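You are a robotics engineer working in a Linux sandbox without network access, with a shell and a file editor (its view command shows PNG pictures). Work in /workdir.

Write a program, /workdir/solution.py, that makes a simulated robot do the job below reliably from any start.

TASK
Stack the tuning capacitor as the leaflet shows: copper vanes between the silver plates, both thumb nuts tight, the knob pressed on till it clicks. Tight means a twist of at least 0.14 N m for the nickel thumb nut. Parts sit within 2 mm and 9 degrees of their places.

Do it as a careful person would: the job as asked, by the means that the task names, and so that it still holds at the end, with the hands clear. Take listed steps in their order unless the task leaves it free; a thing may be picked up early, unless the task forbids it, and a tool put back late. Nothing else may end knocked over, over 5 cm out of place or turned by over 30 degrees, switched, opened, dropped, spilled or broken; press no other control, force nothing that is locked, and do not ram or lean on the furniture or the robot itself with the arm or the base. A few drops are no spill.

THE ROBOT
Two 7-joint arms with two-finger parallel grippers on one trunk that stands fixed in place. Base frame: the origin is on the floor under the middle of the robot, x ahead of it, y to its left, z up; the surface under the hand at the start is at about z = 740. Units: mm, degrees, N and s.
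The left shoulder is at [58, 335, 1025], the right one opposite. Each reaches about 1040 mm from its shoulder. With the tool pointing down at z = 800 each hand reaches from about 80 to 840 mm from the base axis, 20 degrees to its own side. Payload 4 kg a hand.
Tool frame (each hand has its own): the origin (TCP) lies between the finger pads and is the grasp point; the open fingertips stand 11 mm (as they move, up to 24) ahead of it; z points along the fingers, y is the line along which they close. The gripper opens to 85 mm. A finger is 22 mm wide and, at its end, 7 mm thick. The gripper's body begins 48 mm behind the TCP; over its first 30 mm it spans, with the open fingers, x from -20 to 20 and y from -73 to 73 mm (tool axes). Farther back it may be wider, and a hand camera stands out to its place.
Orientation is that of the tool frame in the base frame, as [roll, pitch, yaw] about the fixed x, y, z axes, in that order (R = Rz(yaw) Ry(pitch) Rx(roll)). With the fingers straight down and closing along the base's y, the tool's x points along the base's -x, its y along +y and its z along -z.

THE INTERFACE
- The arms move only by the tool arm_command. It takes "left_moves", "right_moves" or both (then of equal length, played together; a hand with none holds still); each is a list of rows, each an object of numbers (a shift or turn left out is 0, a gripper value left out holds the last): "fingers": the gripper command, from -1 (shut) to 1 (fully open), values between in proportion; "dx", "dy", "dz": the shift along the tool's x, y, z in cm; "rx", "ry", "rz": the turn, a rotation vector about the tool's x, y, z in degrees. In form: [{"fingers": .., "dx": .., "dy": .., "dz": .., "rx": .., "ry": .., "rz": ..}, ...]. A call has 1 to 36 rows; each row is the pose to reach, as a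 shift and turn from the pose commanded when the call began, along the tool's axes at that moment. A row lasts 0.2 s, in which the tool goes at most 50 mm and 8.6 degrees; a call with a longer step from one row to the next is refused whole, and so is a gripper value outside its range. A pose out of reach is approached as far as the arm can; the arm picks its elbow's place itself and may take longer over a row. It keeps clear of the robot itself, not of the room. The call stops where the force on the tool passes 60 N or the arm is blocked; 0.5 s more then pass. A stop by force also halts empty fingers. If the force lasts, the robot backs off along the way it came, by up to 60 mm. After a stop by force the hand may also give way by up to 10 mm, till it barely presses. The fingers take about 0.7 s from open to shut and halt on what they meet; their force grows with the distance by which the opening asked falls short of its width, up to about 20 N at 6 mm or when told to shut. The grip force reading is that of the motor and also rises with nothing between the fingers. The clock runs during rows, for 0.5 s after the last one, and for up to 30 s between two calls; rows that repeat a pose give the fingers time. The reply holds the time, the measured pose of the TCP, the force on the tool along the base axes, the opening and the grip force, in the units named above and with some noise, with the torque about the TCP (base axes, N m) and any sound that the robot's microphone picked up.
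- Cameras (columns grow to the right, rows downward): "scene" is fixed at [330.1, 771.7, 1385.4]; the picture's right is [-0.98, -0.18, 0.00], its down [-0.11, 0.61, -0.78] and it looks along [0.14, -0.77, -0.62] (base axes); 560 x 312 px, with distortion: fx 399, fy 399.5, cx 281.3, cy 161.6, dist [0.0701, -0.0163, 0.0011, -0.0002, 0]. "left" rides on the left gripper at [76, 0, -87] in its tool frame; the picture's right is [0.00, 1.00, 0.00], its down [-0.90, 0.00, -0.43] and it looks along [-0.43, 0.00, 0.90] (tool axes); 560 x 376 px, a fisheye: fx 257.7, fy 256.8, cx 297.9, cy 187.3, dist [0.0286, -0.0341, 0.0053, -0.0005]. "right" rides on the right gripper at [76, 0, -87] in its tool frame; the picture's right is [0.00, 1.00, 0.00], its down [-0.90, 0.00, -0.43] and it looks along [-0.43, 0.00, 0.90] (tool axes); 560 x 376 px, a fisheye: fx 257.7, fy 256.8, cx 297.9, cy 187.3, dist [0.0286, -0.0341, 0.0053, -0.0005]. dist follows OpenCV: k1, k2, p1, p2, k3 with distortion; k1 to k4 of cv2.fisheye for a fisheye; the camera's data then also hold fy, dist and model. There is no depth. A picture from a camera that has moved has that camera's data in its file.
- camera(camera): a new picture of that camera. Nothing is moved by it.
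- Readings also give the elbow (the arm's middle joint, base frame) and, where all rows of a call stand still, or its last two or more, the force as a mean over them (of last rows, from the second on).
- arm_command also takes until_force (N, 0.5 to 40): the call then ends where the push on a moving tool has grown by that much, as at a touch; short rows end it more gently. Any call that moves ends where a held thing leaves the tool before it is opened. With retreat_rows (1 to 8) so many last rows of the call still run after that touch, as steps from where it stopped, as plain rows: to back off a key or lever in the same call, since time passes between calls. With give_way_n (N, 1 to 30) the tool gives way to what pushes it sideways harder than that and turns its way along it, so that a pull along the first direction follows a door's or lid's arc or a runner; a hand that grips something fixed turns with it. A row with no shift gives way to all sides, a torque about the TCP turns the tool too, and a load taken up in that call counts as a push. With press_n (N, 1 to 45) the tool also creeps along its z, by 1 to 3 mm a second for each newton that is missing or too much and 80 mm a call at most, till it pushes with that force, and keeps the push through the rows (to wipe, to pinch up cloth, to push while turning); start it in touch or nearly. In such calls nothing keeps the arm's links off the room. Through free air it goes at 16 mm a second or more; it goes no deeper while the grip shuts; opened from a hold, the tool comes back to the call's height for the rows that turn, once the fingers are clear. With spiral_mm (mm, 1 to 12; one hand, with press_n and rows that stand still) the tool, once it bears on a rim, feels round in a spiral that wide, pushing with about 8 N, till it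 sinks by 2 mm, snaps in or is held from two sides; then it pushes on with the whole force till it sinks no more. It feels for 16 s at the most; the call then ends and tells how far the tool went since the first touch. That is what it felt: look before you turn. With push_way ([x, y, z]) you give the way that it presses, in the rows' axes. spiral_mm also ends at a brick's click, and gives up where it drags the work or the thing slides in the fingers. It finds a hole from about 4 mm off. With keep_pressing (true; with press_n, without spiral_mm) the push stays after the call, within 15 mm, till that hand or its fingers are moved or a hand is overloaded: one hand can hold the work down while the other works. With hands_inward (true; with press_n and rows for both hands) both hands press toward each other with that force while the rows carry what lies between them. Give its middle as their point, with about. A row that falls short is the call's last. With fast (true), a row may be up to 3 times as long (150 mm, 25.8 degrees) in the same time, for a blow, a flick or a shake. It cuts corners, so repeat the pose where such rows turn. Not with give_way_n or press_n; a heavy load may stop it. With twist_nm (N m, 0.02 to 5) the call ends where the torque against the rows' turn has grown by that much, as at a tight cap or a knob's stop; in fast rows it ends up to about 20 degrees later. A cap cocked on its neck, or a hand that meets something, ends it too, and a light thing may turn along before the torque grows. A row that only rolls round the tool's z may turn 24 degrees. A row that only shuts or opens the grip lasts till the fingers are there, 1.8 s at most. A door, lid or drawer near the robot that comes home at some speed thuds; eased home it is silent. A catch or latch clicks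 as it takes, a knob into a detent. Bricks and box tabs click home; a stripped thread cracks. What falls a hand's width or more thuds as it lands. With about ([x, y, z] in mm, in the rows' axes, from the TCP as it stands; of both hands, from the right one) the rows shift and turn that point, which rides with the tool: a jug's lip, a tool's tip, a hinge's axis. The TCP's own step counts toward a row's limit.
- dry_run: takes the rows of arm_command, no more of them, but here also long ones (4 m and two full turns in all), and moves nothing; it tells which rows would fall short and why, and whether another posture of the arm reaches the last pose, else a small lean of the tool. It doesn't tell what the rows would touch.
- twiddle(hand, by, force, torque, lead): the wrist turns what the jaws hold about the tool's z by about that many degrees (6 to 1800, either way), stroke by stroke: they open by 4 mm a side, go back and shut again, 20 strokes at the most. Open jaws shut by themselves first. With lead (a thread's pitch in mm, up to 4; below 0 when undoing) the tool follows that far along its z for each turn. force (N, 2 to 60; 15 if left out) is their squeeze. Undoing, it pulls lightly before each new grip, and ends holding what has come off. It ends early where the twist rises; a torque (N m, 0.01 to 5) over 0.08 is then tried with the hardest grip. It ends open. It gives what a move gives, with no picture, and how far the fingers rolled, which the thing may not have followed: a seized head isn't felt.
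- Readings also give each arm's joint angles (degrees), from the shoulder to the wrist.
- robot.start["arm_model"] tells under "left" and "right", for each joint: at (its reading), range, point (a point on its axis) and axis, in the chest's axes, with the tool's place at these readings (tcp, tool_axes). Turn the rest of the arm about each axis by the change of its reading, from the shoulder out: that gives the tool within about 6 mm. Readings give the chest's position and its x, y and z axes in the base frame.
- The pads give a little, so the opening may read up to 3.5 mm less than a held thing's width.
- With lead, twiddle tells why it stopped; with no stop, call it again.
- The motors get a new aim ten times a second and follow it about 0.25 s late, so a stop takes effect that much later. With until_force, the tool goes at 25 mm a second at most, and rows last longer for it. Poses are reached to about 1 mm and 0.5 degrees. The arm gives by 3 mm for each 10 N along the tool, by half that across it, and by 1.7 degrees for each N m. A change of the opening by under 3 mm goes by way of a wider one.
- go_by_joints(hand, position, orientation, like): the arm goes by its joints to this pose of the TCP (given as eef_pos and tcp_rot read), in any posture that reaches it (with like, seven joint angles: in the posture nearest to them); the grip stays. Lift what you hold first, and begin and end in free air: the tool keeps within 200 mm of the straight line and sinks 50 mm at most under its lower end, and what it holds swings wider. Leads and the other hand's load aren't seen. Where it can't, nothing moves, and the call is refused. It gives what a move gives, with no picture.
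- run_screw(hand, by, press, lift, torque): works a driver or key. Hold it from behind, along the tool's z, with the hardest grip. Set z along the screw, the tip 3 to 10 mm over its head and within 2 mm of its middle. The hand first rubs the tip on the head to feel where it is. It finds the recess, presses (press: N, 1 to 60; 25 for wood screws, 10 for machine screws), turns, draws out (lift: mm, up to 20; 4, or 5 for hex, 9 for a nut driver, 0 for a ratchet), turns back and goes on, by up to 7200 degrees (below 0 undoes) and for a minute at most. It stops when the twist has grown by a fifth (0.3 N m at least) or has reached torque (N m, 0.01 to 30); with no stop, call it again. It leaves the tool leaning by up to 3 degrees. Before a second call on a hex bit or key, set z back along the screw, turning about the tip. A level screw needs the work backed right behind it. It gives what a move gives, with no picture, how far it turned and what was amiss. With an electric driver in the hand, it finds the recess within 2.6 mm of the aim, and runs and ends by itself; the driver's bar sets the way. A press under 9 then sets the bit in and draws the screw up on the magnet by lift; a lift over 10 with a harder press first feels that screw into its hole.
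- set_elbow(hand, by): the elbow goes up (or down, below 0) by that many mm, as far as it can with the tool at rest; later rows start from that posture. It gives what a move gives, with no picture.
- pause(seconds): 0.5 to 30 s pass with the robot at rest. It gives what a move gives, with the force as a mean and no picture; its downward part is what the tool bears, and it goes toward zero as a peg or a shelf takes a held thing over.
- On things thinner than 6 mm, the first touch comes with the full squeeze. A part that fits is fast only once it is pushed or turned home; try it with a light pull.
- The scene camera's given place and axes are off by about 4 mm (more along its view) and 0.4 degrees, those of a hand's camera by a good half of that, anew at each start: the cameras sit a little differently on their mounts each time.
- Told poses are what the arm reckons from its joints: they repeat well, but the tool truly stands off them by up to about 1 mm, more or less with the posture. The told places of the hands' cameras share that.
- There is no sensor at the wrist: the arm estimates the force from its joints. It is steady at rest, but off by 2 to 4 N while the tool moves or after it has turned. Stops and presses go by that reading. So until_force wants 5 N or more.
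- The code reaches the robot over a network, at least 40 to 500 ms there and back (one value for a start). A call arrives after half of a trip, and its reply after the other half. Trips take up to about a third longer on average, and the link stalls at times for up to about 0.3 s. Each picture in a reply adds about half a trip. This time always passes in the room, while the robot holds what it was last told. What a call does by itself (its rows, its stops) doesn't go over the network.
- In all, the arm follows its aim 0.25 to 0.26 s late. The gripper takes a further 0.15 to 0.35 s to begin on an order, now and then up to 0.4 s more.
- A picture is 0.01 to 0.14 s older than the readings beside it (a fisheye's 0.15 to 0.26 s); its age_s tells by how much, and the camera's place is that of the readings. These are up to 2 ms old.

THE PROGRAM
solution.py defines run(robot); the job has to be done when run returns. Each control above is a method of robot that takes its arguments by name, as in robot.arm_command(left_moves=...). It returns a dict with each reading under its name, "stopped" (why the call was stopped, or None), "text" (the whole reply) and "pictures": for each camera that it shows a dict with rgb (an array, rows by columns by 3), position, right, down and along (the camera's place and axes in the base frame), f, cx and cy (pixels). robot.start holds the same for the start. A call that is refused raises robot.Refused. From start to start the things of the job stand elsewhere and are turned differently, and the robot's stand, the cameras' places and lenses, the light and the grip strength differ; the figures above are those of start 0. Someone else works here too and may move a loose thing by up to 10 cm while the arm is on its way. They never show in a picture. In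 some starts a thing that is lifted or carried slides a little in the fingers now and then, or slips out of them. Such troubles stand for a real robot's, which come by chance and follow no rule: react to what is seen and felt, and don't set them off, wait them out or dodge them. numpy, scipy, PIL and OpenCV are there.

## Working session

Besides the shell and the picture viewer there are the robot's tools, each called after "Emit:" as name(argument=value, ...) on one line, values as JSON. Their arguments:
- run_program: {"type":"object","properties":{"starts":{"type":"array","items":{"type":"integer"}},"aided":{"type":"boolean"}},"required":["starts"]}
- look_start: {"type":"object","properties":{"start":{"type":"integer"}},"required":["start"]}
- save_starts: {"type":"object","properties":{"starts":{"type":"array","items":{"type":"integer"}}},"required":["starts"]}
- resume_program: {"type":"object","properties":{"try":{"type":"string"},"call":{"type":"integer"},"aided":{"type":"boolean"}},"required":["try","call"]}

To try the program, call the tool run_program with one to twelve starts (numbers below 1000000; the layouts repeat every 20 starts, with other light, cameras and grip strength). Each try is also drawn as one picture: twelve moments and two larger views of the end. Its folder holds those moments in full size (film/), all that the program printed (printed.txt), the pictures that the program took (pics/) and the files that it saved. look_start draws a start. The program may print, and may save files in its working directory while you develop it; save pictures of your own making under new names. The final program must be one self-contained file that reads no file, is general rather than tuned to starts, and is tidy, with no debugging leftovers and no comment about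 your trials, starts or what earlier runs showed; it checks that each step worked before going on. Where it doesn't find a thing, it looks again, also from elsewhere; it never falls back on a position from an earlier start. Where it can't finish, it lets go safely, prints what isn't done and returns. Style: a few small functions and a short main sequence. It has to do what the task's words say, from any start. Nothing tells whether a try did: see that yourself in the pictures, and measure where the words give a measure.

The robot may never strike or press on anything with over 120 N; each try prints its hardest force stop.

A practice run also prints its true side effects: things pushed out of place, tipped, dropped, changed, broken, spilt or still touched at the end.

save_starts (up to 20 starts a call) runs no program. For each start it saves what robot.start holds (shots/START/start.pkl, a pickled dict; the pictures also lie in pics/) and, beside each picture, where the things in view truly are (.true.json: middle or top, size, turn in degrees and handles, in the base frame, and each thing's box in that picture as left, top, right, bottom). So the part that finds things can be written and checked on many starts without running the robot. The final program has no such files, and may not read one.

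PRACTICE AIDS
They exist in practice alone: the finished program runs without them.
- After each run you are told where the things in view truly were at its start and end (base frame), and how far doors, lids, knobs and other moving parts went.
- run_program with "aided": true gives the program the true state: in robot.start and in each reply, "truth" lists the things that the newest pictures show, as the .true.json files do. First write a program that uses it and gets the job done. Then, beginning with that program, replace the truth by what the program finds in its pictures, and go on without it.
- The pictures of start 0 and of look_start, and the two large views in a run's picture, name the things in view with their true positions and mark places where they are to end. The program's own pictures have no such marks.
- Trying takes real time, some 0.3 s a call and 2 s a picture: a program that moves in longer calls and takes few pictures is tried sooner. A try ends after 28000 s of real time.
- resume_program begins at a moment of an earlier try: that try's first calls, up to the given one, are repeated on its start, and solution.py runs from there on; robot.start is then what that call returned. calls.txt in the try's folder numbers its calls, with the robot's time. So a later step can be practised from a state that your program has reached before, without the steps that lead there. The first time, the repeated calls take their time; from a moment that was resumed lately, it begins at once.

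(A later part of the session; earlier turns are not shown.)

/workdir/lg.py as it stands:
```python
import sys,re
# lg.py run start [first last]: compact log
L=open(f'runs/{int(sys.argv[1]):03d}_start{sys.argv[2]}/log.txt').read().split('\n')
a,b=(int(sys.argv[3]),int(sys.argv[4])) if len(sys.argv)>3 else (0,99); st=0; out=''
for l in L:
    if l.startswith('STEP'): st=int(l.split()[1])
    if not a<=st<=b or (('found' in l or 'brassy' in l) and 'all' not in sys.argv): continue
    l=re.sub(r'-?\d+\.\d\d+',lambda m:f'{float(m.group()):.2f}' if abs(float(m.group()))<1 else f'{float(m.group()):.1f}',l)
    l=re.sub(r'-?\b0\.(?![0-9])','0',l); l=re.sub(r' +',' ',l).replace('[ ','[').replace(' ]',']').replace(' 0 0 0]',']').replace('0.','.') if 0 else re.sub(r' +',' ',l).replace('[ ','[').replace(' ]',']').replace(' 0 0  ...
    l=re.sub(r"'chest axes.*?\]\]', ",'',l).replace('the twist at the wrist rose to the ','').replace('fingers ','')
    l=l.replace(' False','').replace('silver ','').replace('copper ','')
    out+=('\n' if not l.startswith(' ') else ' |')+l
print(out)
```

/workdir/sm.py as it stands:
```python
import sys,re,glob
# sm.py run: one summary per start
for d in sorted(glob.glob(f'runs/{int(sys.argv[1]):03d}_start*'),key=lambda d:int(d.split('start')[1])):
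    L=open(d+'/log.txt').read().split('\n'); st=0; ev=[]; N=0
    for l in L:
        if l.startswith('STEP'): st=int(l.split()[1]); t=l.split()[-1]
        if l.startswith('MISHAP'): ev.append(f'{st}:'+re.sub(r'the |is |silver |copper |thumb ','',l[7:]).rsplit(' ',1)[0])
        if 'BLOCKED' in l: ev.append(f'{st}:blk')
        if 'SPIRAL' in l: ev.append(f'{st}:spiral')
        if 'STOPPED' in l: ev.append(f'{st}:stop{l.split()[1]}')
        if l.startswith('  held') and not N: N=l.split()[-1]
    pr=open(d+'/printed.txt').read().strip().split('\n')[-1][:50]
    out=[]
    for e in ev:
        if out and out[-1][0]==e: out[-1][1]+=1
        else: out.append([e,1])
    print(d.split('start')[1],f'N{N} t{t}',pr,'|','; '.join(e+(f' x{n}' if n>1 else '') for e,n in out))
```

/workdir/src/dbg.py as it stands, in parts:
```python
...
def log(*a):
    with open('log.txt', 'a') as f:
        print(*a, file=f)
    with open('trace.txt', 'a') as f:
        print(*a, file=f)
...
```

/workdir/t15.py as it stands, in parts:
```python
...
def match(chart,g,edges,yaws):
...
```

Emit:
run_program(starts=[21,22,26,29,30,31,33,34,35,36])

```text
start 21: the program ran to its end; ended at 1400 s after 925 calls; force stops 0; side effects: none; picture: runs/016_start21/film.png
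truly, at the start (base frame, mm): capacitor frame middle [456.0, 85.0, 802.0], turned -90.0 degrees; fixed plate middle [325.0, 280.0, 761.0], turned -90.0 degrees; brass spacer middle [334.0, 67.0, 756.0], turned 138.0 degrees; brass spacer middle [274.0, 190.0, 756.0], turned -23.0 degrees; copper moving vane middle [326.0, -120.0, 757.0], turned -90.0 degrees; fixed plate middle [395.0, 280.0, 761.0], turned -90.0 degrees; brass spacer middle [351.0, 191.0, 756.0], turned 49.0 degrees; brass spacer middle [259.0, 140.0, 746.0], turned -94.0 degrees; copper moving vane middle [414.0, -120.0, 757.0], turned -90.0 degrees; fixed plate middle [465.0, 280.0, 761.0], turned -90.0 degrees; brass spacer middle [272.0, 91.0, 756.0], turned -144.0 degrees; brass spacer middle [272.0, -118.0, 756.0], turned -108.0 degrees; copper moving vane middle [502.0, -120.0, 757.0], turned -90.0 degrees; fixed plate middle [535.0, 280.0, 761.0], turned -90.0 degrees; brass spacer middle [330.0, 31.0, 756.0], turned -90.0 degrees; brass spacer middle [416.0, 361.0, 756.0], turned 77.0 degrees
truly, at the end (base frame, mm): capacitor frame middle [456.0, 85.0, 802.0], turned -90.0 degrees; fixed plate middle [473.0, 85.0, 795.0], turned -90.0 degrees; brass spacer middle [259.0, 140.0, 746.0], turned -94.0 degrees; fixed plate middle [473.0, 85.0, 784.0], turned -90.0 degrees; copper moving vane middle [459.0, 85.0, 794.0], turned -90.0 degrees; fixed plate middle [473.0, 86.0, 806.0], turned -90.0 degrees; top plate middle [553.0, 85.0, 764.0], turned -90.0 degrees; nickel thumb nut middle [291.0, -34.0, 757.0], turned -135.0 degrees; nickel thumb nut middle [377.0, -16.0, 757.0], turned 174.0 degrees; skirted knob middle [465.0, -33.0, 761.0], turned -90.0 degrees; folded blue t-shirt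 middle [434.0, -364.0, 769.0], turned -89.0 degrees; wash basket middle [450.0, 530.0, 765.0], turned -180.0 degrees; folded blue t-shirt middle [451.0, -359.0, 749.0], turned -91.0 degrees
Step 8: the copper vane is not where it was
Step 10: the spacer is not where it was
Step 11: the spacer is not where it was
Step 14: the spacer is not where it was
Step 15: the spacer is not where it was
Step 15: the spacer is not where it was
Step 15: the spacer is not where it was
Step 15: the spacer is not where it was
Step 15: the spacer is not where it was
Step 15: the spacer is not where it was
Step 15: the spacer is not where it was
Step 15: the spacer is not where it was
Not done: spacer, top plate, thumb nut, thumb nut, knob

start 22: the program ran to its end; ended at 1412 s after 870 calls; force stops 0; side effects: none; picture: runs/016_start22/film.png
truly, at the start (base frame, mm): capacitor frame middle [456.0, 85.0, 802.0], turned -90.0 degrees; fixed plate middle [325.0, 280.0, 761.0], turned -90.0 degrees; brass spacer middle [234.0, 320.0, 746.0], turned -29.0 degrees; brass spacer middle [577.0, -10.0, 756.0], turned -160.0 degrees; copper moving vane middle [326.0, -120.0, 757.0], turned -90.0 degrees; fixed plate middle [395.0, 280.0, 761.0], turned -90.0 degrees; brass spacer middle [239.0, -71.0, 745.0], turned -27.0 degrees; brass spacer middle [272.0, 205.0, 756.0], turned -109.0 degrees; copper moving vane middle [414.0, -120.0, 757.0], turned -90.0 degrees; fixed plate middle [465.0, 280.0, 761.0], turned -90.0 degrees; brass spacer middle [466.0, 183.0, 756.0], turned -34.0 degrees; brass spacer middle [525.0, -53.0, 756.0], turned 66.0 degrees; copper moving vane middle [502.0, -120.0, 757.0], turned -90.0 degrees; fixed plate middle [535.0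, 280.0, 761.0], turned -90.0 degrees; brass spacer middle [257.0, 274.0, 746.0], turned -71.0 degrees; brass spacer middle [545.0, -23.0, 756.0], turned 87.0 degrees
truly, at the end (base frame, mm): capacitor frame middle [456.0, 85.0, 802.0], turned -90.0 degrees; fixed plate middle [473.0, 85.0, 784.0], turned -90.0 degrees; brass spacer middle [257.0, 274.0, 746.0], turned -71.0 degrees; top plate middle [571.0, 103.0, 764.0], turned -99.0 degrees; nickel thumb nut middle [307.0, -27.0, 757.0], turned -90.0 degrees; nickel thumb nut middle [363.0, -27.0, 757.0], turned -90.0 degrees; skirted knob middle [465.0, -33.0, 761.0], turned -90.0 degrees; folded blue t-shirt middle [434.0, -364.0, 769.0], turned -89.0 degrees; wash basket middle [450.0, 530.0, 765.0], turned 180.0 degrees; folded blue t-shirt middle [451.0, -359.0, 749.0], turned -91.0 degrees
Step 14: the spacer is not where it was
Step 15: the spacer is not where it was
Step 15: the spacer is not where it was
Step 15: the spacer is not where it was
Step 15: the spacer is not where it was
Step 15: the spacer is not where it was
Step 15: the spacer is not where it was
Step 15: the spacer is not where it was
Step 15: the spacer is not where it was
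Not done: spacer, top plate, thumb nut, thumb nut, knob

start 26: the program ran to its end; ended at 1337 s after 962 calls; force stops 0; side effects: none; picture: runs/016_start26/film.png
truly, at the start (base frame, mm): capacitor frame middle [506.0, 85.0, 802.0], turned -90.0 degrees; fixed plate middle [375.0, 280.0, 761.0], turned -90.0 degrees; brass spacer middle [611.0, 2.0, 756.0], turned -9.0 degrees; brass spacer middle [431.0, 197.0, 756.0], turned -178.0 degrees; copper moving vane middle [376.0, -120.0, 757.0], turned -90.0 degrees; fixed plate middle [445.0, 280.0, 761.0], turned -90.0 degrees; brass spacer middle [416.0, 23.0, 756.0], turned 40.0 degrees; brass spacer middle [644.0, 174.0, 756.0], turned -98.0 degrees; copper moving vane middle [464.0, -120.0, 757.0], turned -90.0 degrees; fixed plate middle [515.0, 280.0, 761.0], turned -90.0 degrees; brass spacer middle [663.0, -62.0, 745.0], turned 4.0 degrees; brass spacer middle [305.0, -160.0, 745.0], turned 107.0 degrees; copper moving vane middle [552.0, -120.0, 757.0], turned -90.0 degrees; fixed plate middle [585.0, 280.0, 761.0], turned -90.0 degrees; brass spacer middle [285.0, 69.0, 746.0], turned 54.0 degrees; brass spacer middle [306.0, -83.0, 745.0], turned 15.0 degrees
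truly, at the end (base frame, mm): capacitor frame middle [514.0, 75.0, 802.0], turned -98.0 degrees; fixed plate middle [531.0, 72.0, 818.0], turned -99.0 degrees; copper moving vane middle [517.0, 74.0, 817.0], turned -99.0 degrees; fixed plate middle [530.0, 73.0, 795.0], turned -98.0 degrees; copper moving vane middle [517.0, 74.0, 806.0], turned -98.0 degrees; fixed plate middle [530.0, 72.0, 784.0], turned -98.0 degrees; copper moving vane middle [517.0, 74.0, 794.0], turned -99.0 degrees; fixed plate middle [531.0, 72.0, 806.0], turned -98.0 degrees; brass spacer middle [285.0, 69.0, 746.0], turned 54.0 degrees; top plate middle [604.0, 85.0, 764.0], turned -90.0 degrees; nickel thumb nut middle [357.0, -27.0, 757.0], turned -90.0 degrees; nickel thumb nut middle [403.0, -46.0, 757.0], turned -80.0 degrees; skirted knob middle [532.0, -33.0, 761.0], turned 150.0 degrees; blue t-shirt middle [522.0, 538.0, 788.0], its own corners (two of the hem, then the upper outer ends) [[514.0, 632.0, 748.0], [541.0, 528.0, 746.0], [393.0, 619.0, 756.0], [582.0, 608.0, 745.0]], the middle of its top edge [490.0, 427.0, 748.0], 12% lying open; folded blue t-shirt middle [484.0, -364.0, 769.0], turned -89.0 degrees; wash basket middle [500.0, 530.0, 765.0], turned -180.0 degrees
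Step 2: the spacer is not where it was
Step 7: the spacer is not where it was
Step 11: the spacer is not where it was
Step 14: the spacer is not where it was
Step 15: the spacer is not where it was
Step 15: the spacer is not where it was
Step 15: the spacer is not where it was
Step 15: the spacer is not where it was
Step 15: the spacer is not where it was
Step 15: the spacer is not where it was
Step 15: the spacer is not where it was
Step 15: the spacer is not where it was
Not done: spacer, top plate, thumb nut, thumb nut, knob

start 29: the program ran to its end; ended at 1366 s after 908 calls; force stops 0; side effects: none; picture: runs/016_start29/film.png
truly, at the start (base frame, mm): capacitor frame middle [561.0, 138.0, 802.0], turned -91.0 degrees; fixed plate middle [432.0, 334.0, 761.0], turned -91.0 degrees; brass spacer middle [447.0, 173.0, 756.0], turned 71.0 degrees; brass spacer middle [574.0, 229.0, 756.0], turned -5.0 degrees; copper moving vane middle [419.0, -62.0, 757.0], turned 25.0 degrees; fixed plate middle [502.0, 333.0, 761.0], turned -91.0 degrees; brass spacer middle [360.0, 28.0, 746.0], turned -97.0 degrees; brass spacer middle [746.0, 340.0, 746.0], turned 91.0 degrees; copper moving vane middle [518.0, -67.0, 757.0], turned -91.0 degrees; fixed plate middle [572.0, 333.0, 761.0], turned -91.0 degrees; brass spacer middle [345.0, 270.0, 745.0], turned -153.0 degrees; brass spacer middle [357.0, 160.0, 745.0], turned 116.0 degrees; copper moving vane middle [606.0, -68.0, 757.0], turned -91.0 degrees; fixed plate middle [642.0, 332.0, 761.0], turned -91.0 degrees; brass spacer middle [506.0, 25.0, 756.0], turned -101.0 degrees; brass spacer middle [690.0, 287.0, 756.0], turned 53.0 degrees
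truly, at the end (base frame, mm): capacitor frame middle [561.0, 138.0, 802.0], turned -91.0 degrees; fixed plate middle [578.0, 138.0, 818.0], turned -90.0 degrees; brass spacer middle [576.0, 92.0, 789.0], turned -5.0 degrees; copper moving vane middle [565.0, 137.0, 818.0], turned -91.0 degrees; fixed plate middle [578.0, 138.0, 795.0], turned -91.0 degrees; brass spacer middle [442.0, 99.0, 757.0], turned -120.0 degrees; brass spacer middle [577.0, 183.0, 823.0], turned -159.0 degrees; copper moving vane middle [564.0, 138.0, 806.0], turned -91.0 degrees; fixed plate middle [578.0, 138.0, 784.0], turned -90.0 degrees; brass spacer middle [576.0, 92.0, 812.0], turned 128.0 degrees; copper moving vane middle [564.0, 138.0, 795.0], turned -91.0 degrees; fixed plate middle [578.0, 137.0, 806.0], turned -91.0 degrees; brass spacer middle [576.0, 92.0, 800.0], turned 23.0 degrees; top plate middle [659.0, 137.0, 764.0], turned -91.0 degrees; nickel thumb nut middle [418.0, 21.0, 757.0], turned -128.0 degrees; nickel thumb nut middle [467.0, 26.0, 757.0], turned -91.0 degrees
Step 11: the spacer is not where it was
Step 14: the spacer is not where it was
Step 15: the spacer is not where it was
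Step 15: the spacer is not where it was
Step 15: the spacer is not where it was
Step 15: the spacer is not where it was
Step 15: the spacer is not where it was
Step 15: the spacer is not where it was
Step 15: the spacer is not where it was
Step 15: the spacer is not where it was
Not done: spacer, top plate, thumb nut, thumb nut, knob

start 30: the program ran to its end; ended at 3035 s after 2200 calls; force stops 0; side effects: none; picture: runs/016_start30/film.png
truly, at the start (base frame, mm): capacitor frame middle [556.0, 35.0, 802.0], turned -90.0 degrees; fixed plate middle [425.0, 230.0, 761.0], turned -90.0 degrees; brass spacer middle [726.0, 85.0, 745.0], turned 89.0 degrees; brass spacer middle [377.0, 280.0, 756.0], turned 127.0 degrees; copper moving vane middle [405.0, -154.0, 757.0], turned 92.0 degrees; fixed plate middle [495.0, 230.0, 761.0], turned -90.0 degrees; brass spacer middle [341.0, 95.0, 745.0], turned -62.0 degrees; brass spacer middle [408.0, 41.0, 756.0], turned 57.0 degrees; copper moving vane middle [514.0, -170.0, 757.0], turned -90.0 degrees; fixed plate middle [565.0, 230.0, 761.0], turned -90.0 degrees; brass spacer middle [343.0, 309.0, 745.0], turned 88.0 degrees; brass spacer middle [731.0, -107.0, 746.0], turned -11.0 degrees; copper moving vane middle [602.0, -170.0, 757.0], turned -90.0 degrees; fixed plate middle [635.0, 230.0, 761.0], turned -90.0 degrees; brass spacer middle [384.0, 213.0, 756.0], turned -174.0 degrees; brass spacer middle [444.0, 117.0, 756.0], turned -33.0 degrees
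truly, at the end (base frame, mm): capacitor frame middle [557.0, 36.0, 802.0], turned -90.0 degrees; fixed plate middle [573.0, 36.0, 818.0], turned -90.0 degrees; copper moving vane middle [560.0, 37.0, 817.0], turned -90.0 degrees; fixed plate middle [574.0, 37.0, 795.0], turned -90.0 degrees; copper moving vane middle [560.0, 36.0, 806.0], turned -90.0 degrees; fixed plate middle [574.0, 37.0, 784.0], turned -90.0 degrees; brass spacer middle [572.0, 81.0, 812.0], turned -159.0 degrees; copper moving vane middle [560.0, 37.0, 794.0], turned -90.0 degrees; fixed plate middle [574.0, 36.0, 806.0], turned -90.0 degrees; top plate middle [556.0, 37.0, 833.0], turned -91.0 degrees; nickel thumb nut middle [407.0, -77.0, 757.0], turned -90.0 degrees; nickel thumb nut middle [572.0, 81.0, 841.0], turned -140.0 degrees; skirted knob middle [565.0, -83.0, 761.0], turned -90.0 degrees; blue t-shirt middle [572.0, 488.0, 788.0], its own corners (two of the hem, then the upper outer ends) [[564.0, 583.0, 748.0], [592.0, 478.0, 746.0], [443.0, 569.0, 756.0], [632.0, 558.0, 745.0]], the middle of its top edge [540.0, 378.0, 748.0], 12% lying open; folded blue t-shirt middle [534.0, -414.0, 769.0], turned -89.0 degrees; wash basket middle [550.0, 480.0, 765.0], turned -180.0 degrees
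Step 17: the controller broke the call off; the robot may have moved
Step 17: the thumb nut does not come tight
Step 17: the thumb nut does not come tight
Step 17: the thumb nut does not come tight
Step 17: the thumb nut does not come tight
Step 17: the thumb nut does not come tight
Step 17: the thumb nut does not come tight
Step 17: the thumb nut does not come tight
Not done: thumb nut, thumb nut, knob

start 31: the program ran to its end; ended at 1656 s after 912 calls; force stops 0; side effects: none; picture: runs/016_start31/film.png
truly, at the start (base frame, mm): capacitor frame middle [429.0, 93.0, 802.0], turned 90.0 degrees; fixed plate middle [318.0, 237.0, 761.0], turned -90.0 degrees; brass spacer middle [289.0, -15.0, 756.0], turned 81.0 degrees; brass spacer middle [622.0, -36.0, 745.0], turned -119.0 degrees; copper moving vane middle [318.0, -163.0, 757.0], turned -90.0 degrees; fixed plate middle [388.0, 237.0, 761.0], turned -90.0 degrees; brass spacer middle [237.0, -163.0, 745.0], turned 21.0 degrees; brass spacer middle [536.0, -41.0, 756.0], turned -125.0 degrees; copper moving vane middle [406.0, -163.0, 757.0], turned -90.0 degrees; fixed plate middle [458.0, 237.0, 761.0], turned -90.0 degrees; brass spacer middle [264.0, -84.0, 756.0], turned -9.0 degrees; brass spacer middle [620.0, 48.0, 745.0], turned 53.0 degrees; copper moving vane middle [494.0, -163.0, 757.0], turned -90.0 degrees; fixed plate middle [528.0, 237.0, 761.0], turned -90.0 degrees; brass spacer middle [510.0, 136.0, 756.0], turned 92.0 degrees; brass spacer middle [551.0, 139.0, 756.0], turned 78.0 degrees
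truly, at the end (base frame, mm): capacitor frame middle [429.0, 93.0, 802.0], turned 90.0 degrees; fixed plate middle [412.0, 93.0, 818.0], turned 90.0 degrees; copper moving vane middle [425.0, 93.0, 817.0], turned 90.0 degrees; fixed plate middle [411.0, 93.0, 795.0], turned 90.0 degrees; brass spacer middle [414.0, 48.0, 801.0], turned -168.0 degrees; copper moving vane middle [426.0, 93.0, 794.0], turned 89.0 degrees; fixed plate middle [412.0, 93.0, 784.0], turned 90.0 degrees; brass spacer middle [414.0, 48.0, 824.0], turned -23.0 degrees; brass spacer middle [413.0, 48.0, 812.0], turned 131.0 degrees; copper moving vane middle [425.0, 93.0, 806.0], turned 90.0 degrees; fixed plate middle [412.0, 93.0, 806.0], turned 90.0 degrees; brass spacer middle [413.0, 48.0, 789.0], turned 37.0 degrees; top plate middle [430.0, 92.0, 833.0], turned 90.0 degrees; nickel thumb nut middle [414.0, 138.0, 841.0], turned -167.0 degrees; nickel thumb nut middle [414.0, 48.0, 841.0], turned -147.0 degrees; skirted knob middle [442.0, 93.0, 853.0], turned -75.0 degrees
Step 19: the knob is not on its seat
The capacitor is stacked.

start 33: the program ran to its end; ended at 1553 s after 868 calls; force stops 0; side effects: none; picture: runs/016_start33/film.png
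truly, at the start (base frame, mm): capacitor frame middle [381.0, 80.0, 802.0], turned 93.0 degrees; fixed plate middle [325.0, 280.0, 761.0], turned -90.0 degrees; brass spacer middle [483.0, 130.0, 756.0], turned 103.0 degrees; brass spacer middle [257.0, 169.0, 745.0], turned -118.0 degrees; copper moving vane middle [333.0, -118.0, 757.0], turned 60.0 degrees; fixed plate middle [395.0, 280.0, 761.0], turned -90.0 degrees; brass spacer middle [551.0, -4.0, 756.0], turned 6.0 degrees; brass spacer middle [274.0, 354.0, 756.0], turned 62.0 degrees; copper moving vane middle [414.0, -120.0, 757.0], turned -90.0 degrees; fixed plate middle [465.0, 280.0, 761.0], turned -90.0 degrees; brass spacer middle [259.0, -46.0, 745.0], turned -2.0 degrees; brass spacer middle [410.0, -31.0, 756.0], turned 106.0 degrees; copper moving vane middle [502.0, -120.0, 757.0], turned -90.0 degrees; fixed plate middle [535.0, 280.0, 761.0], turned -90.0 degrees; brass spacer middle [489.0, 198.0, 756.0], turned 5.0 degrees; brass spacer middle [236.0, -151.0, 745.0], turned -168.0 degrees
truly, at the end (base frame, mm): capacitor frame middle [381.0, 80.0, 802.0], turned 92.0 degrees; fixed plate middle [364.0, 79.0, 795.0], turned 92.0 degrees; brass spacer middle [367.0, 34.0, 789.0], turned 60.0 degrees; brass spacer middle [368.0, 34.0, 801.0], turned -170.0 degrees; copper moving vane middle [378.0, 80.0, 806.0], turned 92.0 degrees; fixed plate middle [364.0, 80.0, 784.0], turned 93.0 degrees; copper moving vane middle [377.0, 80.0, 794.0], turned 92.0 degrees; fixed plate middle [364.0, 79.0, 806.0], turned 92.0 degrees; brass spacer middle [367.0, 34.0, 812.0], turned -120.0 degrees; copper moving vane middle [377.0, 80.0, 817.0], turned 93.0 degrees; fixed plate middle [364.0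, 79.0, 818.0], turned 92.0 degrees; brass spacer middle [368.0, 35.0, 824.0], turned -69.0 degrees; top plate middle [381.0, 80.0, 833.0], turned 92.0 degrees; nickel thumb nut middle [364.0, 124.0, 841.0], turned -96.0 degrees; nickel thumb nut middle [368.0, 34.0, 841.0], turned -124.0 degrees; skirted knob middle [394.0, 80.0, 853.0], turned -88.0 degrees
Step 19: the knob is not on its seat
The capacitor is stacked.

start 34: the program ran to its end; ended at 1634 s after 896 calls; force stops 0; side effects: none; picture: runs/016_start34/film.png
truly, at the start (base frame, mm): capacitor frame middle [506.0, 135.0, 802.0], turned -90.0 degrees; fixed plate middle [375.0, 330.0, 761.0], turned -90.0 degrees; brass spacer middle [598.0, 48.0, 756.0], turned -124.0 degrees; brass spacer middle [528.0, 250.0, 756.0], turned -153.0 degrees; copper moving vane middle [376.0, -70.0, 757.0], turned -90.0 degrees; fixed plate middle [445.0, 330.0, 761.0], turned -90.0 degrees; brass spacer middle [657.0, 236.0, 746.0], turned 90.0 degrees; brass spacer middle [627.0, 275.0, 756.0], turned -77.0 degrees; copper moving vane middle [464.0, -70.0, 757.0], turned -90.0 degrees; fixed plate middle [515.0, 330.0, 761.0], turned -90.0 degrees; brass spacer middle [617.0, -64.0, 756.0], turned -110.0 degrees; brass spacer middle [330.0, 332.0, 756.0], turned -150.0 degrees; copper moving vane middle [552.0, -70.0, 757.0], turned -90.0 degrees; fixed plate middle [585.0, 330.0, 761.0], turned -90.0 degrees; brass spacer middle [330.0, -72.0, 756.0], turned -107.0 degrees; brass spacer middle [300.0, 309.0, 745.0], turned 38.0 degrees
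truly, at the end (base frame, mm): capacitor frame middle [506.0, 135.0, 802.0], turned -90.0 degrees; fixed plate middle [523.0, 135.0, 818.0], turned -90.0 degrees; copper moving vane middle [509.0, 135.0, 817.0], turned -90.0 degrees; fixed plate middle [523.0, 135.0, 795.0], turned -90.0 degrees; copper moving vane middle [509.0, 135.0, 806.0], turned -90.0 degrees; fixed plate middle [523.0, 135.0, 784.0], turned -90.0 degrees; copper moving vane middle [509.0, 135.0, 794.0], turned -90.0 degrees; fixed plate middle [523.0, 135.0, 807.0], turned -90.0 degrees; top plate middle [506.0, 135.0, 833.0], turned -90.0 degrees; nickel thumb nut middle [521.0, 90.0, 841.0], turned -112.0 degrees; nickel thumb nut middle [521.0, 180.0, 841.0], turned -96.0 degrees; skirted knob middle [493.0, 135.0, 853.0], turned -75.0 degrees; blue t-shirt middle [522.0, 588.0, 788.0], its own corners (two of the hem, then the upper outer ends) [[514.0, 682.0, 748.0], [541.0, 578.0, 746.0], [393.0, 669.0, 756.0], [582.0, 658.0, 745.0]], the middle of its top edge [490.0, 477.0, 748.0], 12% lying open; wash basket middle [500.0, 580.0, 765.0], turned -180.0 degrees; folded blue t-shirt middle [484.0, -314.0, 769.0], turned -89.0 degrees; folded blue t-shirt middle [501.0, -309.0, 749.0], turned -91.0 degrees
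Step 17: the controller broke the call off; the robot may have moved
The capacitor is stacked.

start 35: the program ran to its end; ended at 590 s after 355 calls; force stops 0; side effects: none; picture: runs/016_start35/film.png
truly, at the start (base frame, mm): capacitor frame middle [456.0, 35.0, 802.0], turned -90.0 degrees; fixed plate middle [325.0, 230.0, 761.0], turned -90.0 degrees; brass spacer middle [479.0, 328.0, 746.0], turned -154.0 degrees; brass spacer middle [238.0, 80.0, 745.0], turned -97.0 degrees; copper moving vane middle [326.0, -170.0, 757.0], turned -90.0 degrees; fixed plate middle [395.0, 230.0, 761.0], turned -90.0 degrees; brass spacer middle [370.0, 313.0, 756.0], turned 170.0 degrees; brass spacer middle [612.0, 254.0, 745.0], turned -177.0 degrees; copper moving vane middle [414.0, -170.0, 757.0], turned -90.0 degrees; fixed plate middle [465.0, 230.0, 761.0], turned -90.0 degrees; brass spacer middle [551.0, 131.0, 756.0], turned -74.0 degrees; brass spacer middle [272.0, 138.0, 756.0], turned 75.0 degrees; copper moving vane middle [502.0, -170.0, 757.0], turned -90.0 degrees; fixed plate middle [535.0, 230.0, 761.0], turned -90.0 degrees; brass spacer middle [236.0, -152.0, 745.0], turned 27.0 degrees; brass spacer middle [561.0, -151.0, 756.0], turned 18.0 degrees
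truly, at the end (base frame, mm): capacitor frame middle [456.0, 35.0, 802.0], turned -90.0 degrees; fixed plate middle [325.0, 230.0, 761.0], turned -90.0 degrees; brass spacer middle [479.0, 328.0, 746.0], turned -154.0 degrees; copper moving vane middle [326.0, -170.0, 757.0], turned -90.0 degrees; fixed plate middle [473.0, 35.0, 787.0], turned -90.0 degrees; brass spacer middle [370.0, 313.0, 756.0], turned 170.0 degrees; brass spacer middle [612.0, 254.0, 745.0], turned -177.0 degrees; copper moving vane middle [414.0, -170.0, 757.0], turned -90.0 degrees; fixed plate middle [473.0, 35.0, 784.0], turned -90.0 degrees; brass spacer middle [551.0, 131.0, 756.0], turned -74.0 degrees; copper moving vane middle [502.0, -170.0, 757.0], turned -90.0 degrees; brass spacer middle [236.0, -152.0, 745.0], turned 27.0 degrees; brass spacer middle [561.0, -151.0, 756.0], turned 18.0 degrees; top plate middle [553.0, 35.0, 764.0], turned -90.0 degrees; nickel thumb nut middle [290.0, -87.0, 757.0], turned 126.0 degrees; nickel thumb nut middle [363.0, -77.0, 757.0], turned -90.0 degrees
Step 1: the silver plate is not on its seat
Step 1: the silver plate is not on its seat
Step 1: a part lies where the fingers cannot take it
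Step 1: a part lies where the fingers cannot take it
Step 1: the silver plate is not on its seat
Step 1: a part lies where the fingers cannot take it
Step 1: the silver plate is not where it was
Step 1: a part lies where the fingers cannot take it
Not done: silver plate, spacer, spacer, copper vane, silver plate, spacer, spacer, copper vane, silver plate, spacer, spacer, copper vane, silver plate, spacer, spacer, top plate, thumb nut, thumb nut, knob

start 36: the program ran to its end; ended at 1858 s after 989 calls; force stops 0; side effects: none; picture: runs/016_start36/film.png
truly, at the start (base frame, mm): capacitor frame middle [423.0, 104.0, 802.0], turned -8.0 degrees; fixed plate middle [375.0, 280.0, 761.0], turned -90.0 degrees; brass spacer middle [526.0, 179.0, 756.0], turned 129.0 degrees; brass spacer middle [680.0, 164.0, 746.0], turned 162.0 degrees; copper moving vane middle [376.0, -120.0, 757.0], turned -90.0 degrees; fixed plate middle [445.0, 280.0, 761.0], turned -90.0 degrees; brass spacer middle [323.0, 165.0, 756.0], turned -107.0 degrees; brass spacer middle [691.0, 80.0, 746.0], turned -81.0 degrees; copper moving vane middle [464.0, -120.0, 757.0], turned -90.0 degrees; fixed plate middle [515.0, 280.0, 761.0], turned -90.0 degrees; brass spacer middle [577.0, 199.0, 756.0], turned -167.0 degrees; brass spacer middle [289.0, 169.0, 745.0], turned 25.0 degrees; copper moving vane middle [552.0, -120.0, 757.0], turned -90.0 degrees; fixed plate middle [585.0, 280.0, 761.0], turned -90.0 degrees; brass spacer middle [583.0, -28.0, 756.0], turned 76.0 degrees; brass spacer middle [289.0, -55.0, 745.0], turned -115.0 degrees
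truly, at the end (base frame, mm): capacitor frame middle [422.0, 105.0, 802.0], turned -9.0 degrees; fixed plate middle [425.0, 122.0, 795.0], turned -9.0 degrees; copper moving vane middle [423.0, 108.0, 794.0], turned -9.0 degrees; fixed plate middle [425.0, 122.0, 784.0], turned -9.0 degrees; copper moving vane middle [423.0, 108.0, 806.0], turned -8.0 degrees; fixed plate middle [425.0, 122.0, 807.0], turned -9.0 degrees; copper moving vane middle [423.0, 108.0, 817.0], turned -8.0 degrees; fixed plate middle [425.0, 122.0, 818.0], turned -9.0 degrees; top plate middle [422.0, 104.0, 833.0], turned -9.0 degrees; nickel thumb nut middle [469.0, 113.0, 841.0], turned -119.0 degrees; nickel thumb nut middle [380.0, 127.0, 841.0], turned -112.0 degrees; skirted knob middle [420.0, 92.0, 853.0], turned -83.0 degrees; blue t-shirt middle [522.0, 538.0, 788.0], its own corners (two of the hem, then the upper outer ends) [[514.0, 632.0, 748.0], [541.0, 528.0, 746.0], [393.0, 619.0, 756.0], [582.0, 608.0, 745.0]], the middle of its top edge [490.0, 427.0, 748.0], 12% lying open; folded blue t-shirt middle [484.0, -364.0, 769.0], turned -89.0 degrees; wash basket middle [500.0, 530.0, 765.0], turned -180.0 degrees; folded blue t-shirt middle [501.0, -359.0, 749.0], turned -91.0 degrees
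Step 4: the copper vane is not where it was
Step 15: the spacer is not where it was
Step 19: the knob is not on its seat
The capacitor is stacked.
```

```bash
cd /workdir; python sm.py 16; python lg.py 16 21 14 14 all | cut -c1-700 | head -4;  python lg.py 16 29 14 14 | cut -c1-700 | head -4; python lg.py 16 35 0 0 | cut -c1-900 | head -8
```

```text
21 N26.8 t1343.1 Not done: spacer, top plate, thumb nut, thumb nut, | 7:vane not where it was; 9:spacer not where it was; 10:spacer not where it was; 13:spacer not where it was; 14:spacer not where it was x8
22 N23.6 t1349.9 Not done: spacer, top plate, thumb nut, thumb nut, | 13:spacer not where it was; 14:spacer not where it was x8
26 N20.6 t1283.5 Not done: spacer, top plate, thumb nut, thumb nut, | 1:spacer not where it was; 6:spacer not where it was; 8:blk; 10:spacer not where it was; 10:stop23.0; 13:spacer not where it was; 14:spacer not where it was x8
29 N23.7 t1308.1 Not done: spacer, top plate, thumb nut, thumb nut, | 10:spacer not where it was; 13:spacer not where it was; 14:spacer not where it was x8
30 N32.4 t2767.9 Not done: thumb nut, thumb nut, knob | 16:controller broke call off; robot may have moved; 16:nut does not come tight x7
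31 N37.4 t1606.0 The capacitor is stacked. | 18:knob not on its seat
33 N34.2 t1507.6 The capacitor is stacked. | 18:knob not on its seat
34 N24.2 t1587.0 The capacitor is stacked. | 16:controller broke call off; robot may have moved
35 N31.2 t550.1 Not done: silver plate, spacer, spacer, copper van | 0:plate not on its seat x2; 0:a part lies where fingers cannot take it x2; 0:plate not on its seat; 0:a part lies where fingers cannot take it; 0:plate not where it was; 0:a part lies where fingers cannot take it
36 N36.1 t1806.4 The capacitor is stacked. | 3:vane not where it was; 5:blk; 14:spacer not where it was; 18:knob not on its seat

STEP 14 spacer 0 997.5 | brassy 0.3 0.65 0.87 | inspect spacer True [0.12 -1.4 0 0 0 -2.7] 0.87 | plan [260. 140. 740.] l c4.9 w13 ov4.5 at[5. 0] h173/l10>h150/l10 drop0.0 v145 | brassy 0.47 0.16 0.81 | near [-0.88 0.36 0] 0.0
MISHAP the spacer is not where it was 1010.4
STEP 14 spacer 1 1010.4

STEP 14 spacer 0 976.0 | inspect spacer True [0.21 0.2 0 0 0 -0.04] 1.0 | plan [442. 99. 751.] l c2.2 w13 ov5.5 at[-8. 0] h150/l0>h-150/l-56 drop0.0 v133 | near [-0.6 -0.04 0] 0.0
MISHAP the spacer is not where it was 987.9
STEP 14 spacer 1 987.9

STEP 0 plate 0 0.0
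frame [460.4 35.0 755.7 0 0 0.39] 0.76
calibrate left [456.6 34.9 751. 0 0 0.03] 0.84 [-0.39 1.4 4.3 -0.13 0.06 0.19] | inspect plate [-0.45 -0.2 0 0 0 -0.13] 1.0 | plan [464. 230. 760.] l c1.2 w36 ov8.0 at[2. 8.] h90/l0>h90/l0 drop0.0 v13 | near [-0.09 0.03 0.37 0 0 -0.03] 0.97 | held [0.47 0.22 0] 0.98 width 36.0 31.2 | inspect plate [0.54 0.97 0 0 0 0.25] 1.0 | plan True [464. 214. 760.] l c1.7 w36 ov6.1 at[2. 23.] h90/l-10>h90/l-10 drop6.1 v16 | near [-0.02 -0.34 0.53 0 0 -0.14] 0.97 | held [0.59 -0.29 0.01 0 0 -0.35] 0.95 width 36.0 30.7 | frame [0.14 -0.07 -0.22 0 0 0.03] 0.63 | same [0.11 0.08 -0.01 0 0 0.13] 0.82 slid [0.09 0.48 0.28 -1.1 0.03 0.17] 0.83 | down 6.8 6.1  | seated [0.33 -0.4 2.5 0 0 0.39] 0.73
MISHAP the plate is not on its seat 156.5
STEP 0 plate 1 156.5
frame [457.0 35.2 751.2 0 0 0.13] 0.69 | inspect plate [-0.27 0.02 0 0 0 0.26] 1.0 | plan [534. 230. 760.] l c1.1 w36 ov8.0 at[2. -8.] h90/l0>h90/l0 drop0.0 v29 | near [-0.18 0.09 0.32 0 0 -0.12] 0.99 | held [0.07 0.42 0.02 0 0 0.23] 0.94 width 36.0 31.1 | inspect plate [0.57 -0.1 0 0 0 0.1] 1.0 | plan True [534. 247. 760.] l c1.3 w36 ov8.0 at[2. 26.] h90/l0>h90/l0 drop5.0 v32 | near [-0.35 0.3 0.31 0 0 -0.01] 0.96 | held [0.22 0.05 0.02 0 0 -0.21] 0.91 width 36.0 30.4 | frame [-0.43 -0.06 -0.21 0 0 -0.02] 0.66 | same [-0.09 -0.12 -0.06 0 0 0.06] 0.76 slid [-0.02 0.29 -0.02 -0.92 0 0.01] 0.78 | down 7.3 5.0  | seated [-0.12 -0.44 2.8 0 0 -0.01] 0.78
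MISHAP the plate is not on its seat 261.3
```

```bash
cd /workdir && python lg.py 16 30 16 16 | cut -c1-1500 | head -6; echo; python lg.py 16 34 16 17 | sed 's/| frame[^|]*//g' | cut -c1-1100; for s in 31 33 34 36; do grep -A30 "STEP 18" runs/016_start$s/log.txt | grep -e down -e seated -e "on frame" | sed 's/  */ /g'| tr '\n' '|'; echo; done; grep -h slips runs/016_start3[1346]/log.txt
```

```text
STEP 16 thumb nut 0 972.1 | inspect thumb nut [-0.21 -0.27 0] 0.95 | plan True [463. -76. 751.] l c0.5 w22 ov11.0 at[0 0] h135/l0>h150/l0 drop0.0 v138 | near [-0.01 -0.13 -0.1] 0.75 | held [-0.16 -0.09 0] 0.72 width 21.3 33.1 | frame [-0.13 0.1 -0.1 0 0 0.08] 0.71 | same [-0.15 0.31 0.03] 0.76 slid [0.02 0.07 0.39 -0.4 -0.37 0] 0.76 | down -0.2 0.0  | frame [-0.03 0.14 -0.29 0 0 -0.13] 0.73 | on frame [0.25 -0.22 6.2] 0.83
MISHAP the controller broke the call off; the robot may have moved 1018.2
STEP 16 thumb nut 1 1018.2
frame [556.8 36.0 752.4 0 0 -0.23] 0.75 | frame [-0.88 -0.45 0.28 0 0 0.15] 0.72 | on frame [0.27 -0.24 3.8] 0.84 | frame [0.1 0 0.2 0 0 -0.02] 0.69 | on frame [0.12 -0.18 3.9] 0.85 | twiddle ['rolled: 900.0', 'strokes: 6'] -1.7 | frame [-0.02 -0.02 -0.49 0 0 -0.01] 0.72 | on frame [0.25 -0.24 1.4] 0.86 | twiddle ['strokes: 5', 'stopped: torque asked for'] -0.2 | frame [-0.07 0.21 0.13 0 0 -0.07] 0.71 | on frame [0.24 -0.16 0.08] 0.84 | slips [21.6, 21.3, 21.6, 21.9, 21.9, 21.9, 21.6, 21.6, 21.6, 21.9, 21.9, 21.6, 21.3, 21.6] 17.2 | frame [-0.08 -0.03 0.03 0 0 0.03] 0.7 | on frame [0.31 -0.21 0.14] 0.85 | twiddle ['strokes: 2', 'stopped: torque asked for'] -0.4 | frame [0.32 0.06 0.34 0 0 -0.05] 0.67 | on frame [0.13 -0.24 0.38] 0.88 | slips [21.9, 21.6, 21.3, 21.6, 21.9, 21.9, 21.6, 21.3, 21.6, 21.9, 21.9, 21.6, 21.3, 21.6] 13.7 | frame [-0.13 0.12 -0.18 0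 0 0.01] 0.69 | on frame [0.22 -0.19 0.26] 0.85 | twiddle ['strokes: 2', 'stopped: torque asked for'] -0.2 | frame [-0.51 0.04 -0.14 0 0 -0.01] 0.73 | on frame [0.28 -0.12 -0.66] 0.86 | slips [21.9, 21.6, 21.3, 21.6, 21.9, 21.9, 21.6, 21.3, 21.6, 21.9, 21.9, 21.6, 21.3, 21.6] 13.7 | frame [0.77 -0.29 0.09 0 0 -0.02] 0.72 | on frame [0.13 -0.16 0.03] 0.89 | twiddle ['strokes: 2', 'stopped: torque asked for'] 0.3
MISHAP the thumb nut does not come tight 1428.4


STEP 16 thumb nut 0 967.3 | inspect thumb nut [-0.14 -0.11 0] 0.86 | plan True [413. 23. 751.] l c0.5 w22 ov11.0 at[0 0] h135/l0>h165/l0 drop0.0 v127 | near [-0.22 0.16 0.21] 0.78 | held [0.06 0.06 0] 0.69 width 21.2 24.2 | same [-0.09 0.08 0.01] 0.77 slid [0.06 -0.04 -0.07 -0.32 -0.31 0] 0.76 | down 0.6 0.0  | on frame [0.18 0.08 6.4] 0.85
MISHAP the controller broke the call off; the robot may have moved 1015.4
STEP 16 thumb nut 1 1015.4
frame [506.2 135.1 751.5 0 0 0.36] 0.74 | on frame [0.11 0.08 3.8] 0.86 | on frame [0.2 0.12 3.9] 0.85 | twiddle ['rolled: 900.0', 'strokes: 6'] -2.1 | on frame [0.16 0.13 1.1] 0.87 | twiddle ['strokes: 5', 'stopped: torque asked for'] -1.1 | on frame [0.07 0.06 -0.16] 0.88 | slips [22.0, 21.6, 21.2, 21.6, 21.6, 22.0] 24.1 | seated [0 0.16 -0.24] 0.74
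STEP 17 thumb nut 0 1300.7 | inspect thumb nut [-0.21 -0.02 0] 0.91 | plan True [357. 23. 751.] l c0.5 w22 ov11.0 at[0 0] h135/l0>h150/l0 drop0.0 v150 | near [0.02 0.11 -0.04] 0.8 | held [-0.49 -0.01 0] 0.71 width 21.2 24.3 | same [-0.18 0.3 0.03] 0.76 slid [0.03 -0.03 0.63 -0.44 -0.42 0] 0.81 | down 0.6 0.0  | on frame [0.01 -0.11 6.3] 0.83 | twiddle ['rolled: 900.0', 'strokes: 6'] -2.9 | on frame [0.14 -0.15 3.8] 0.89 | twiddle ['rolled: 900.0', 'strokes: 6'] -2.4 | on frame [0.11 -0.15 1.6] 0.91 | twiddle ['strokes: 4', 'stopped: torque asked for'] -0.8 | on frame [0.06 -0.15 0.36] 0.91 | slips [21.2, 21.2, 21.2, 21.6, 21.6, 22.0] 23.8 | seated [-0.08 -0.08 -0.22] 0.84
 down -0.3 0.0 True| seated [ 0.13 -0.05 -0.06 0. 0. -0. ] 0.42| on frame [-0.08 -0.17 0.56 0. 0. 0. ] 0.7|
 down -0.4 0.0 True| seated [ 0.1 0.01 -0.47 0. 0. -0. ] 0.43| on frame [-0.27 0.19 0.54 0. 0. 0. ] 0.73|
 down 0.1 0.0 True| seated [-0.01 -0.01 0.77 0. 0. 0. ] 0.6|
 down -0.4 0.0 True| seated [ 0.35 -0.09 0.35 0. 0. 0. ] 0.44| on frame [ 0.16 0.26 -0.52 0. 0. -0. ] 0.7|
  slips [21.5, 21.2, 21.5, 22.0] 17.1
  slips [21.5, 21.5, 22.0, 22.0, 22.0, 21.5, 21.5, 22.0, 22.0, 22.0, 21.5, 21.5, 21.5, 22.0] 17.3
  slips [22.0, 21.5, 21.2, 21.5, 22.0] 16.1
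  slips [22.0, 21.6, 21.2, 21.6, 22.0] 18.1
  slips [21.6, 22.0, 22.0, 21.6, 21.2, 21.6, 21.6, 22.0] 18.8
  slips [22.0, 21.6, 21.2, 21.6, 21.6, 22.0] 24.1
  slips [21.2, 21.2, 21.2, 21.6, 21.6, 22.0] 23.8
  slips [22.1, 22.1, 21.6, 21.6, 21.6, 22.1, 22.1, 21.6, 21.2, 21.6, 22.1] 15.7
  slips [21.6, 22.1, 22.1, 21.6, 21.2, 21.6, 22.1] 16.6
```

```bash
cd /workdir && python lg.py 16 26 8 10 | cut -c1-1000; python lg.py 16 36 5 5 | cut -c1-1000; python - <<'E'
import re,glob,numpy as np,collections
for d in sorted(glob.glob('/workdir/runs/016_start*')):
    R=collections.defaultdict(list); fr=[]
    for l in open(d+'/log.txt'):
        if l.startswith('STEP'): k=l.split()[-3]
        m=re.match(r'  seated \[(.*)\] (.*)',l)
        if m: R[k].append(f'{float(m[1].split()[2]):.1f}/{float(m[2])*100:.0f}')
        m=re.match(r'  frame \[(.*)\] (.*)',l)
        if m: fr.append(float(m[2]))
    print(d[-2:],f'fr {min(fr):.2f} {np.median(fr):.2f}',' '.join(k[:2]+':'+','.join(v[:4]) for k,v in R.items()))
E
```

```text
STEP 8 plate 0 567.8 | inspect plate [0.07 0.61 0 0 0 0.1] 1.0 | plan [583. 280. 760.] l c1.4 w36 ov6.1 at[2. 8.] h90/l10>h90/l10 drop0.0 v85 | near [0.05 -0.06 0.5 0 0 -0.02] 1.0 | held [0.1 -0.19 -0.01 0 0 -0.02] 1.0 width 36.0 21.1 | inspect plate [0.5 -0.09 0 0 0 0.11] 0.99 | plan True [584. 263. 760.] l c1.2 w36 ov8.0 at[2. 23.] h90/l0>h90/l0 drop3.4 v88 | near [0.09 -0.25 0.63 0 0 -0.15] 0.99 | held [0.11 0.06 -0.01 0 0 -0.03] 0.96 width 36.0 21.0 | frame [-0.16 -0.58 -0.22 0 0 -0.27] 0.76 | same [-0.34 -0.14 -0.02 0 0 -0.63] 0.4 slid [0.49 0.23 -7.4 12.8 -0.05 1.3] 0.71 | BLOCKED at [0.96 -1.6 -0.12] | frame [7.7 -10.2 0.52 0 0 -8.2] 0.79 | same [0.1 0.08 0 0 0 0.02] 0.36 slid [-0.56 0.53 -5. 8.2 -0.4 -1.0] 0.56 | down 4.1 3.4  | seated [-0.15 -0.22 0.5 0 0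 0.32] 0.67
STEP 9 spacer 0 644.1 | inspect spacer [-0.29 -0.08 0] 0.89 | plan True [644. 174. 751.] l c0.9 w13 ov9.0 at[0 0] h45/l0>h112/l0 drop0.0 v97 | near [0.17 0.09 0.13] 0.83 | held [0.08 0.28 0] 0.86 width 12.8 20.7 | frame [0.37 0.05 -0.27 0 0 0.01] 0.97 | same [0 -0.1 -0.01] 0.56 slid [-0.18 -0.25 -0.04 -1.9 1.9 0] 0.62 | down 0.9 0.0  | seated [-0.28 -0.12 0.01] 0.79
STEP 10 spacer 0 683.4 | inspect spacer True [-0.08 -0.15 0 0 0 -0.05] 1.0 | plan [285. 68. 740.] l c2.9 w13 ov5.5 at[-8. 0] h144/l0>h60/l-56 drop0.0 v103 | near [-0.09 -0.19 0] 0.0
MISHAP the spacer is not where it was 696.4
STEP 10 spacer 1 696.4
frame [514.3 74.3 751.7 0 0 -8.6] 0.84 | inspect spacer [-1.0 1.7 0] 0.97 | plan True [306. -83. 740.] l c1.5 w13 ov9.0 at[0 0] h180/l0>h111/l0 drop0.0 v112 | near [0 -0.14 0.12] 0.91 | held [-0.19 -0.63 0] 0.97 width 12.1 20.2 | frame [-0.57 0.24 0.51 0 0 0.38] 0.9 | same [-0.01 0 0] 0.09 slid [0.08 0.03 1.9 0 -1.8 0] 0.53 | down 23.0 0.0 STOPPED  | seated [0.01 -0.04 -0.68] 0.91

STEP 5 spacer 0 436.2 | inspect spacer [-1.1 -0.1 0] 0.95 | plan True [288. 168. 740.] l c1.5 w13 ov6.2 at[5. 0] h180/l10>h127/l10 drop0.0 v58 | near [0.24 0.16 0.07] 0.97 | held [-0.61 0.1 0] 0.96 width 12.0 35.9 | frame [0.53 0.33 -0.23 0 0 0.07] 0.93 | same [-0.04 0.04 0] 0.62 slid [0.16 0.02 0.16 0.01 -1.1 0] 0.62 | BLOCKED at [-0.4 0.15 -2.4] | frame [-0.03 -0.07 0.06 0 0 0.01] 0.93 | same [-0.05 0.03 0] 0.57 slid [0.19 0.03 0.33 0 -1.1 0] 0.7 | down 0.2 0.0  | seated [0.04 0.04 -0.09] 0.7
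21 fr 0.63 0.81 pl:0.7/75,0.9/91,1.6/89,0.3/90 sp:-0.3/84,-0.5/80,-0.6/60,-1.4/80 va:-1.0/80,-0.8/81,0.1/73
22 fr 0.63 0.83 pl:0.8/77,0.7/89,1.6/90,0.8/91 sp:-0.1/85,0.1/83,0.2/63,-0.1/76 va:-0.1/70,-0.5/69,-0.3/85
26 fr 0.71 0.83 pl:0.6/91,1.0/91,0.5/67,-0.0/95 sp:-0.8/90,-0.2/79,-0.7/63,-0.1/83 va:-1.3/85,-0.1/83,-0.5/76
29 fr 0.60 0.81 pl:0.8/82,0.4/86,0.2/89,0.0/88 sp:-0.8/87,-1.1/66,0.8/74,-0.7/80 va:-1.1/75,-0.9/83,-0.3/77
30 fr 0.54 0.71 pl:1.1/84,1.4/84,0.4/87,0.3/93 sp:-0.7/76,-0.5/94,-0.7/80,0.8/88 va:-1.2/76,-0.3/79,-0.1/87
31 fr 0.57 0.79 pl:0.8/88,0.8/81,0.5/87,-0.2/92 sp:0.0/81,0.1/87,-1.3/62,0.7/76 va:-0.8/84,-0.7/85,0.1/88 nu:-0.5/72,-0.8/75 kn:-0.1/42
33 fr 0.62 0.81 pl:0.9/86,0.8/91,0.8/89,0.6/91 sp:0.9/75,-0.4/70,-0.1/76,0.1/70 va:-0.5/87,-0.1/80,-0.7/69 nu:-0.2/68,-0.3/57 kn:-0.5/43
34 fr 0.54 0.80 pl:0.6/82,0.8/86,0.9/90,-0.1/93 sp:-0.5/83,0.2/90,-0.0/75,-0.3/74 va:-0.9/78,0.8/89,0.7/91 nu:-0.2/74,-0.2/84 kn:0.8/60
35 fr 0.63 0.66 pl:2.5/73,2.8/78,3.5/88
36 fr 0.55 0.82 pl:0.6/86,1.1/88,0.7/86,0.1/88 sp:-0.4/74,0.9/73,-0.1/70,-0.9/60 va:-1.2/79,-0.5/77,-0.7/64 nu:-0.7/50,0.1/80 kn:0.3/44
```

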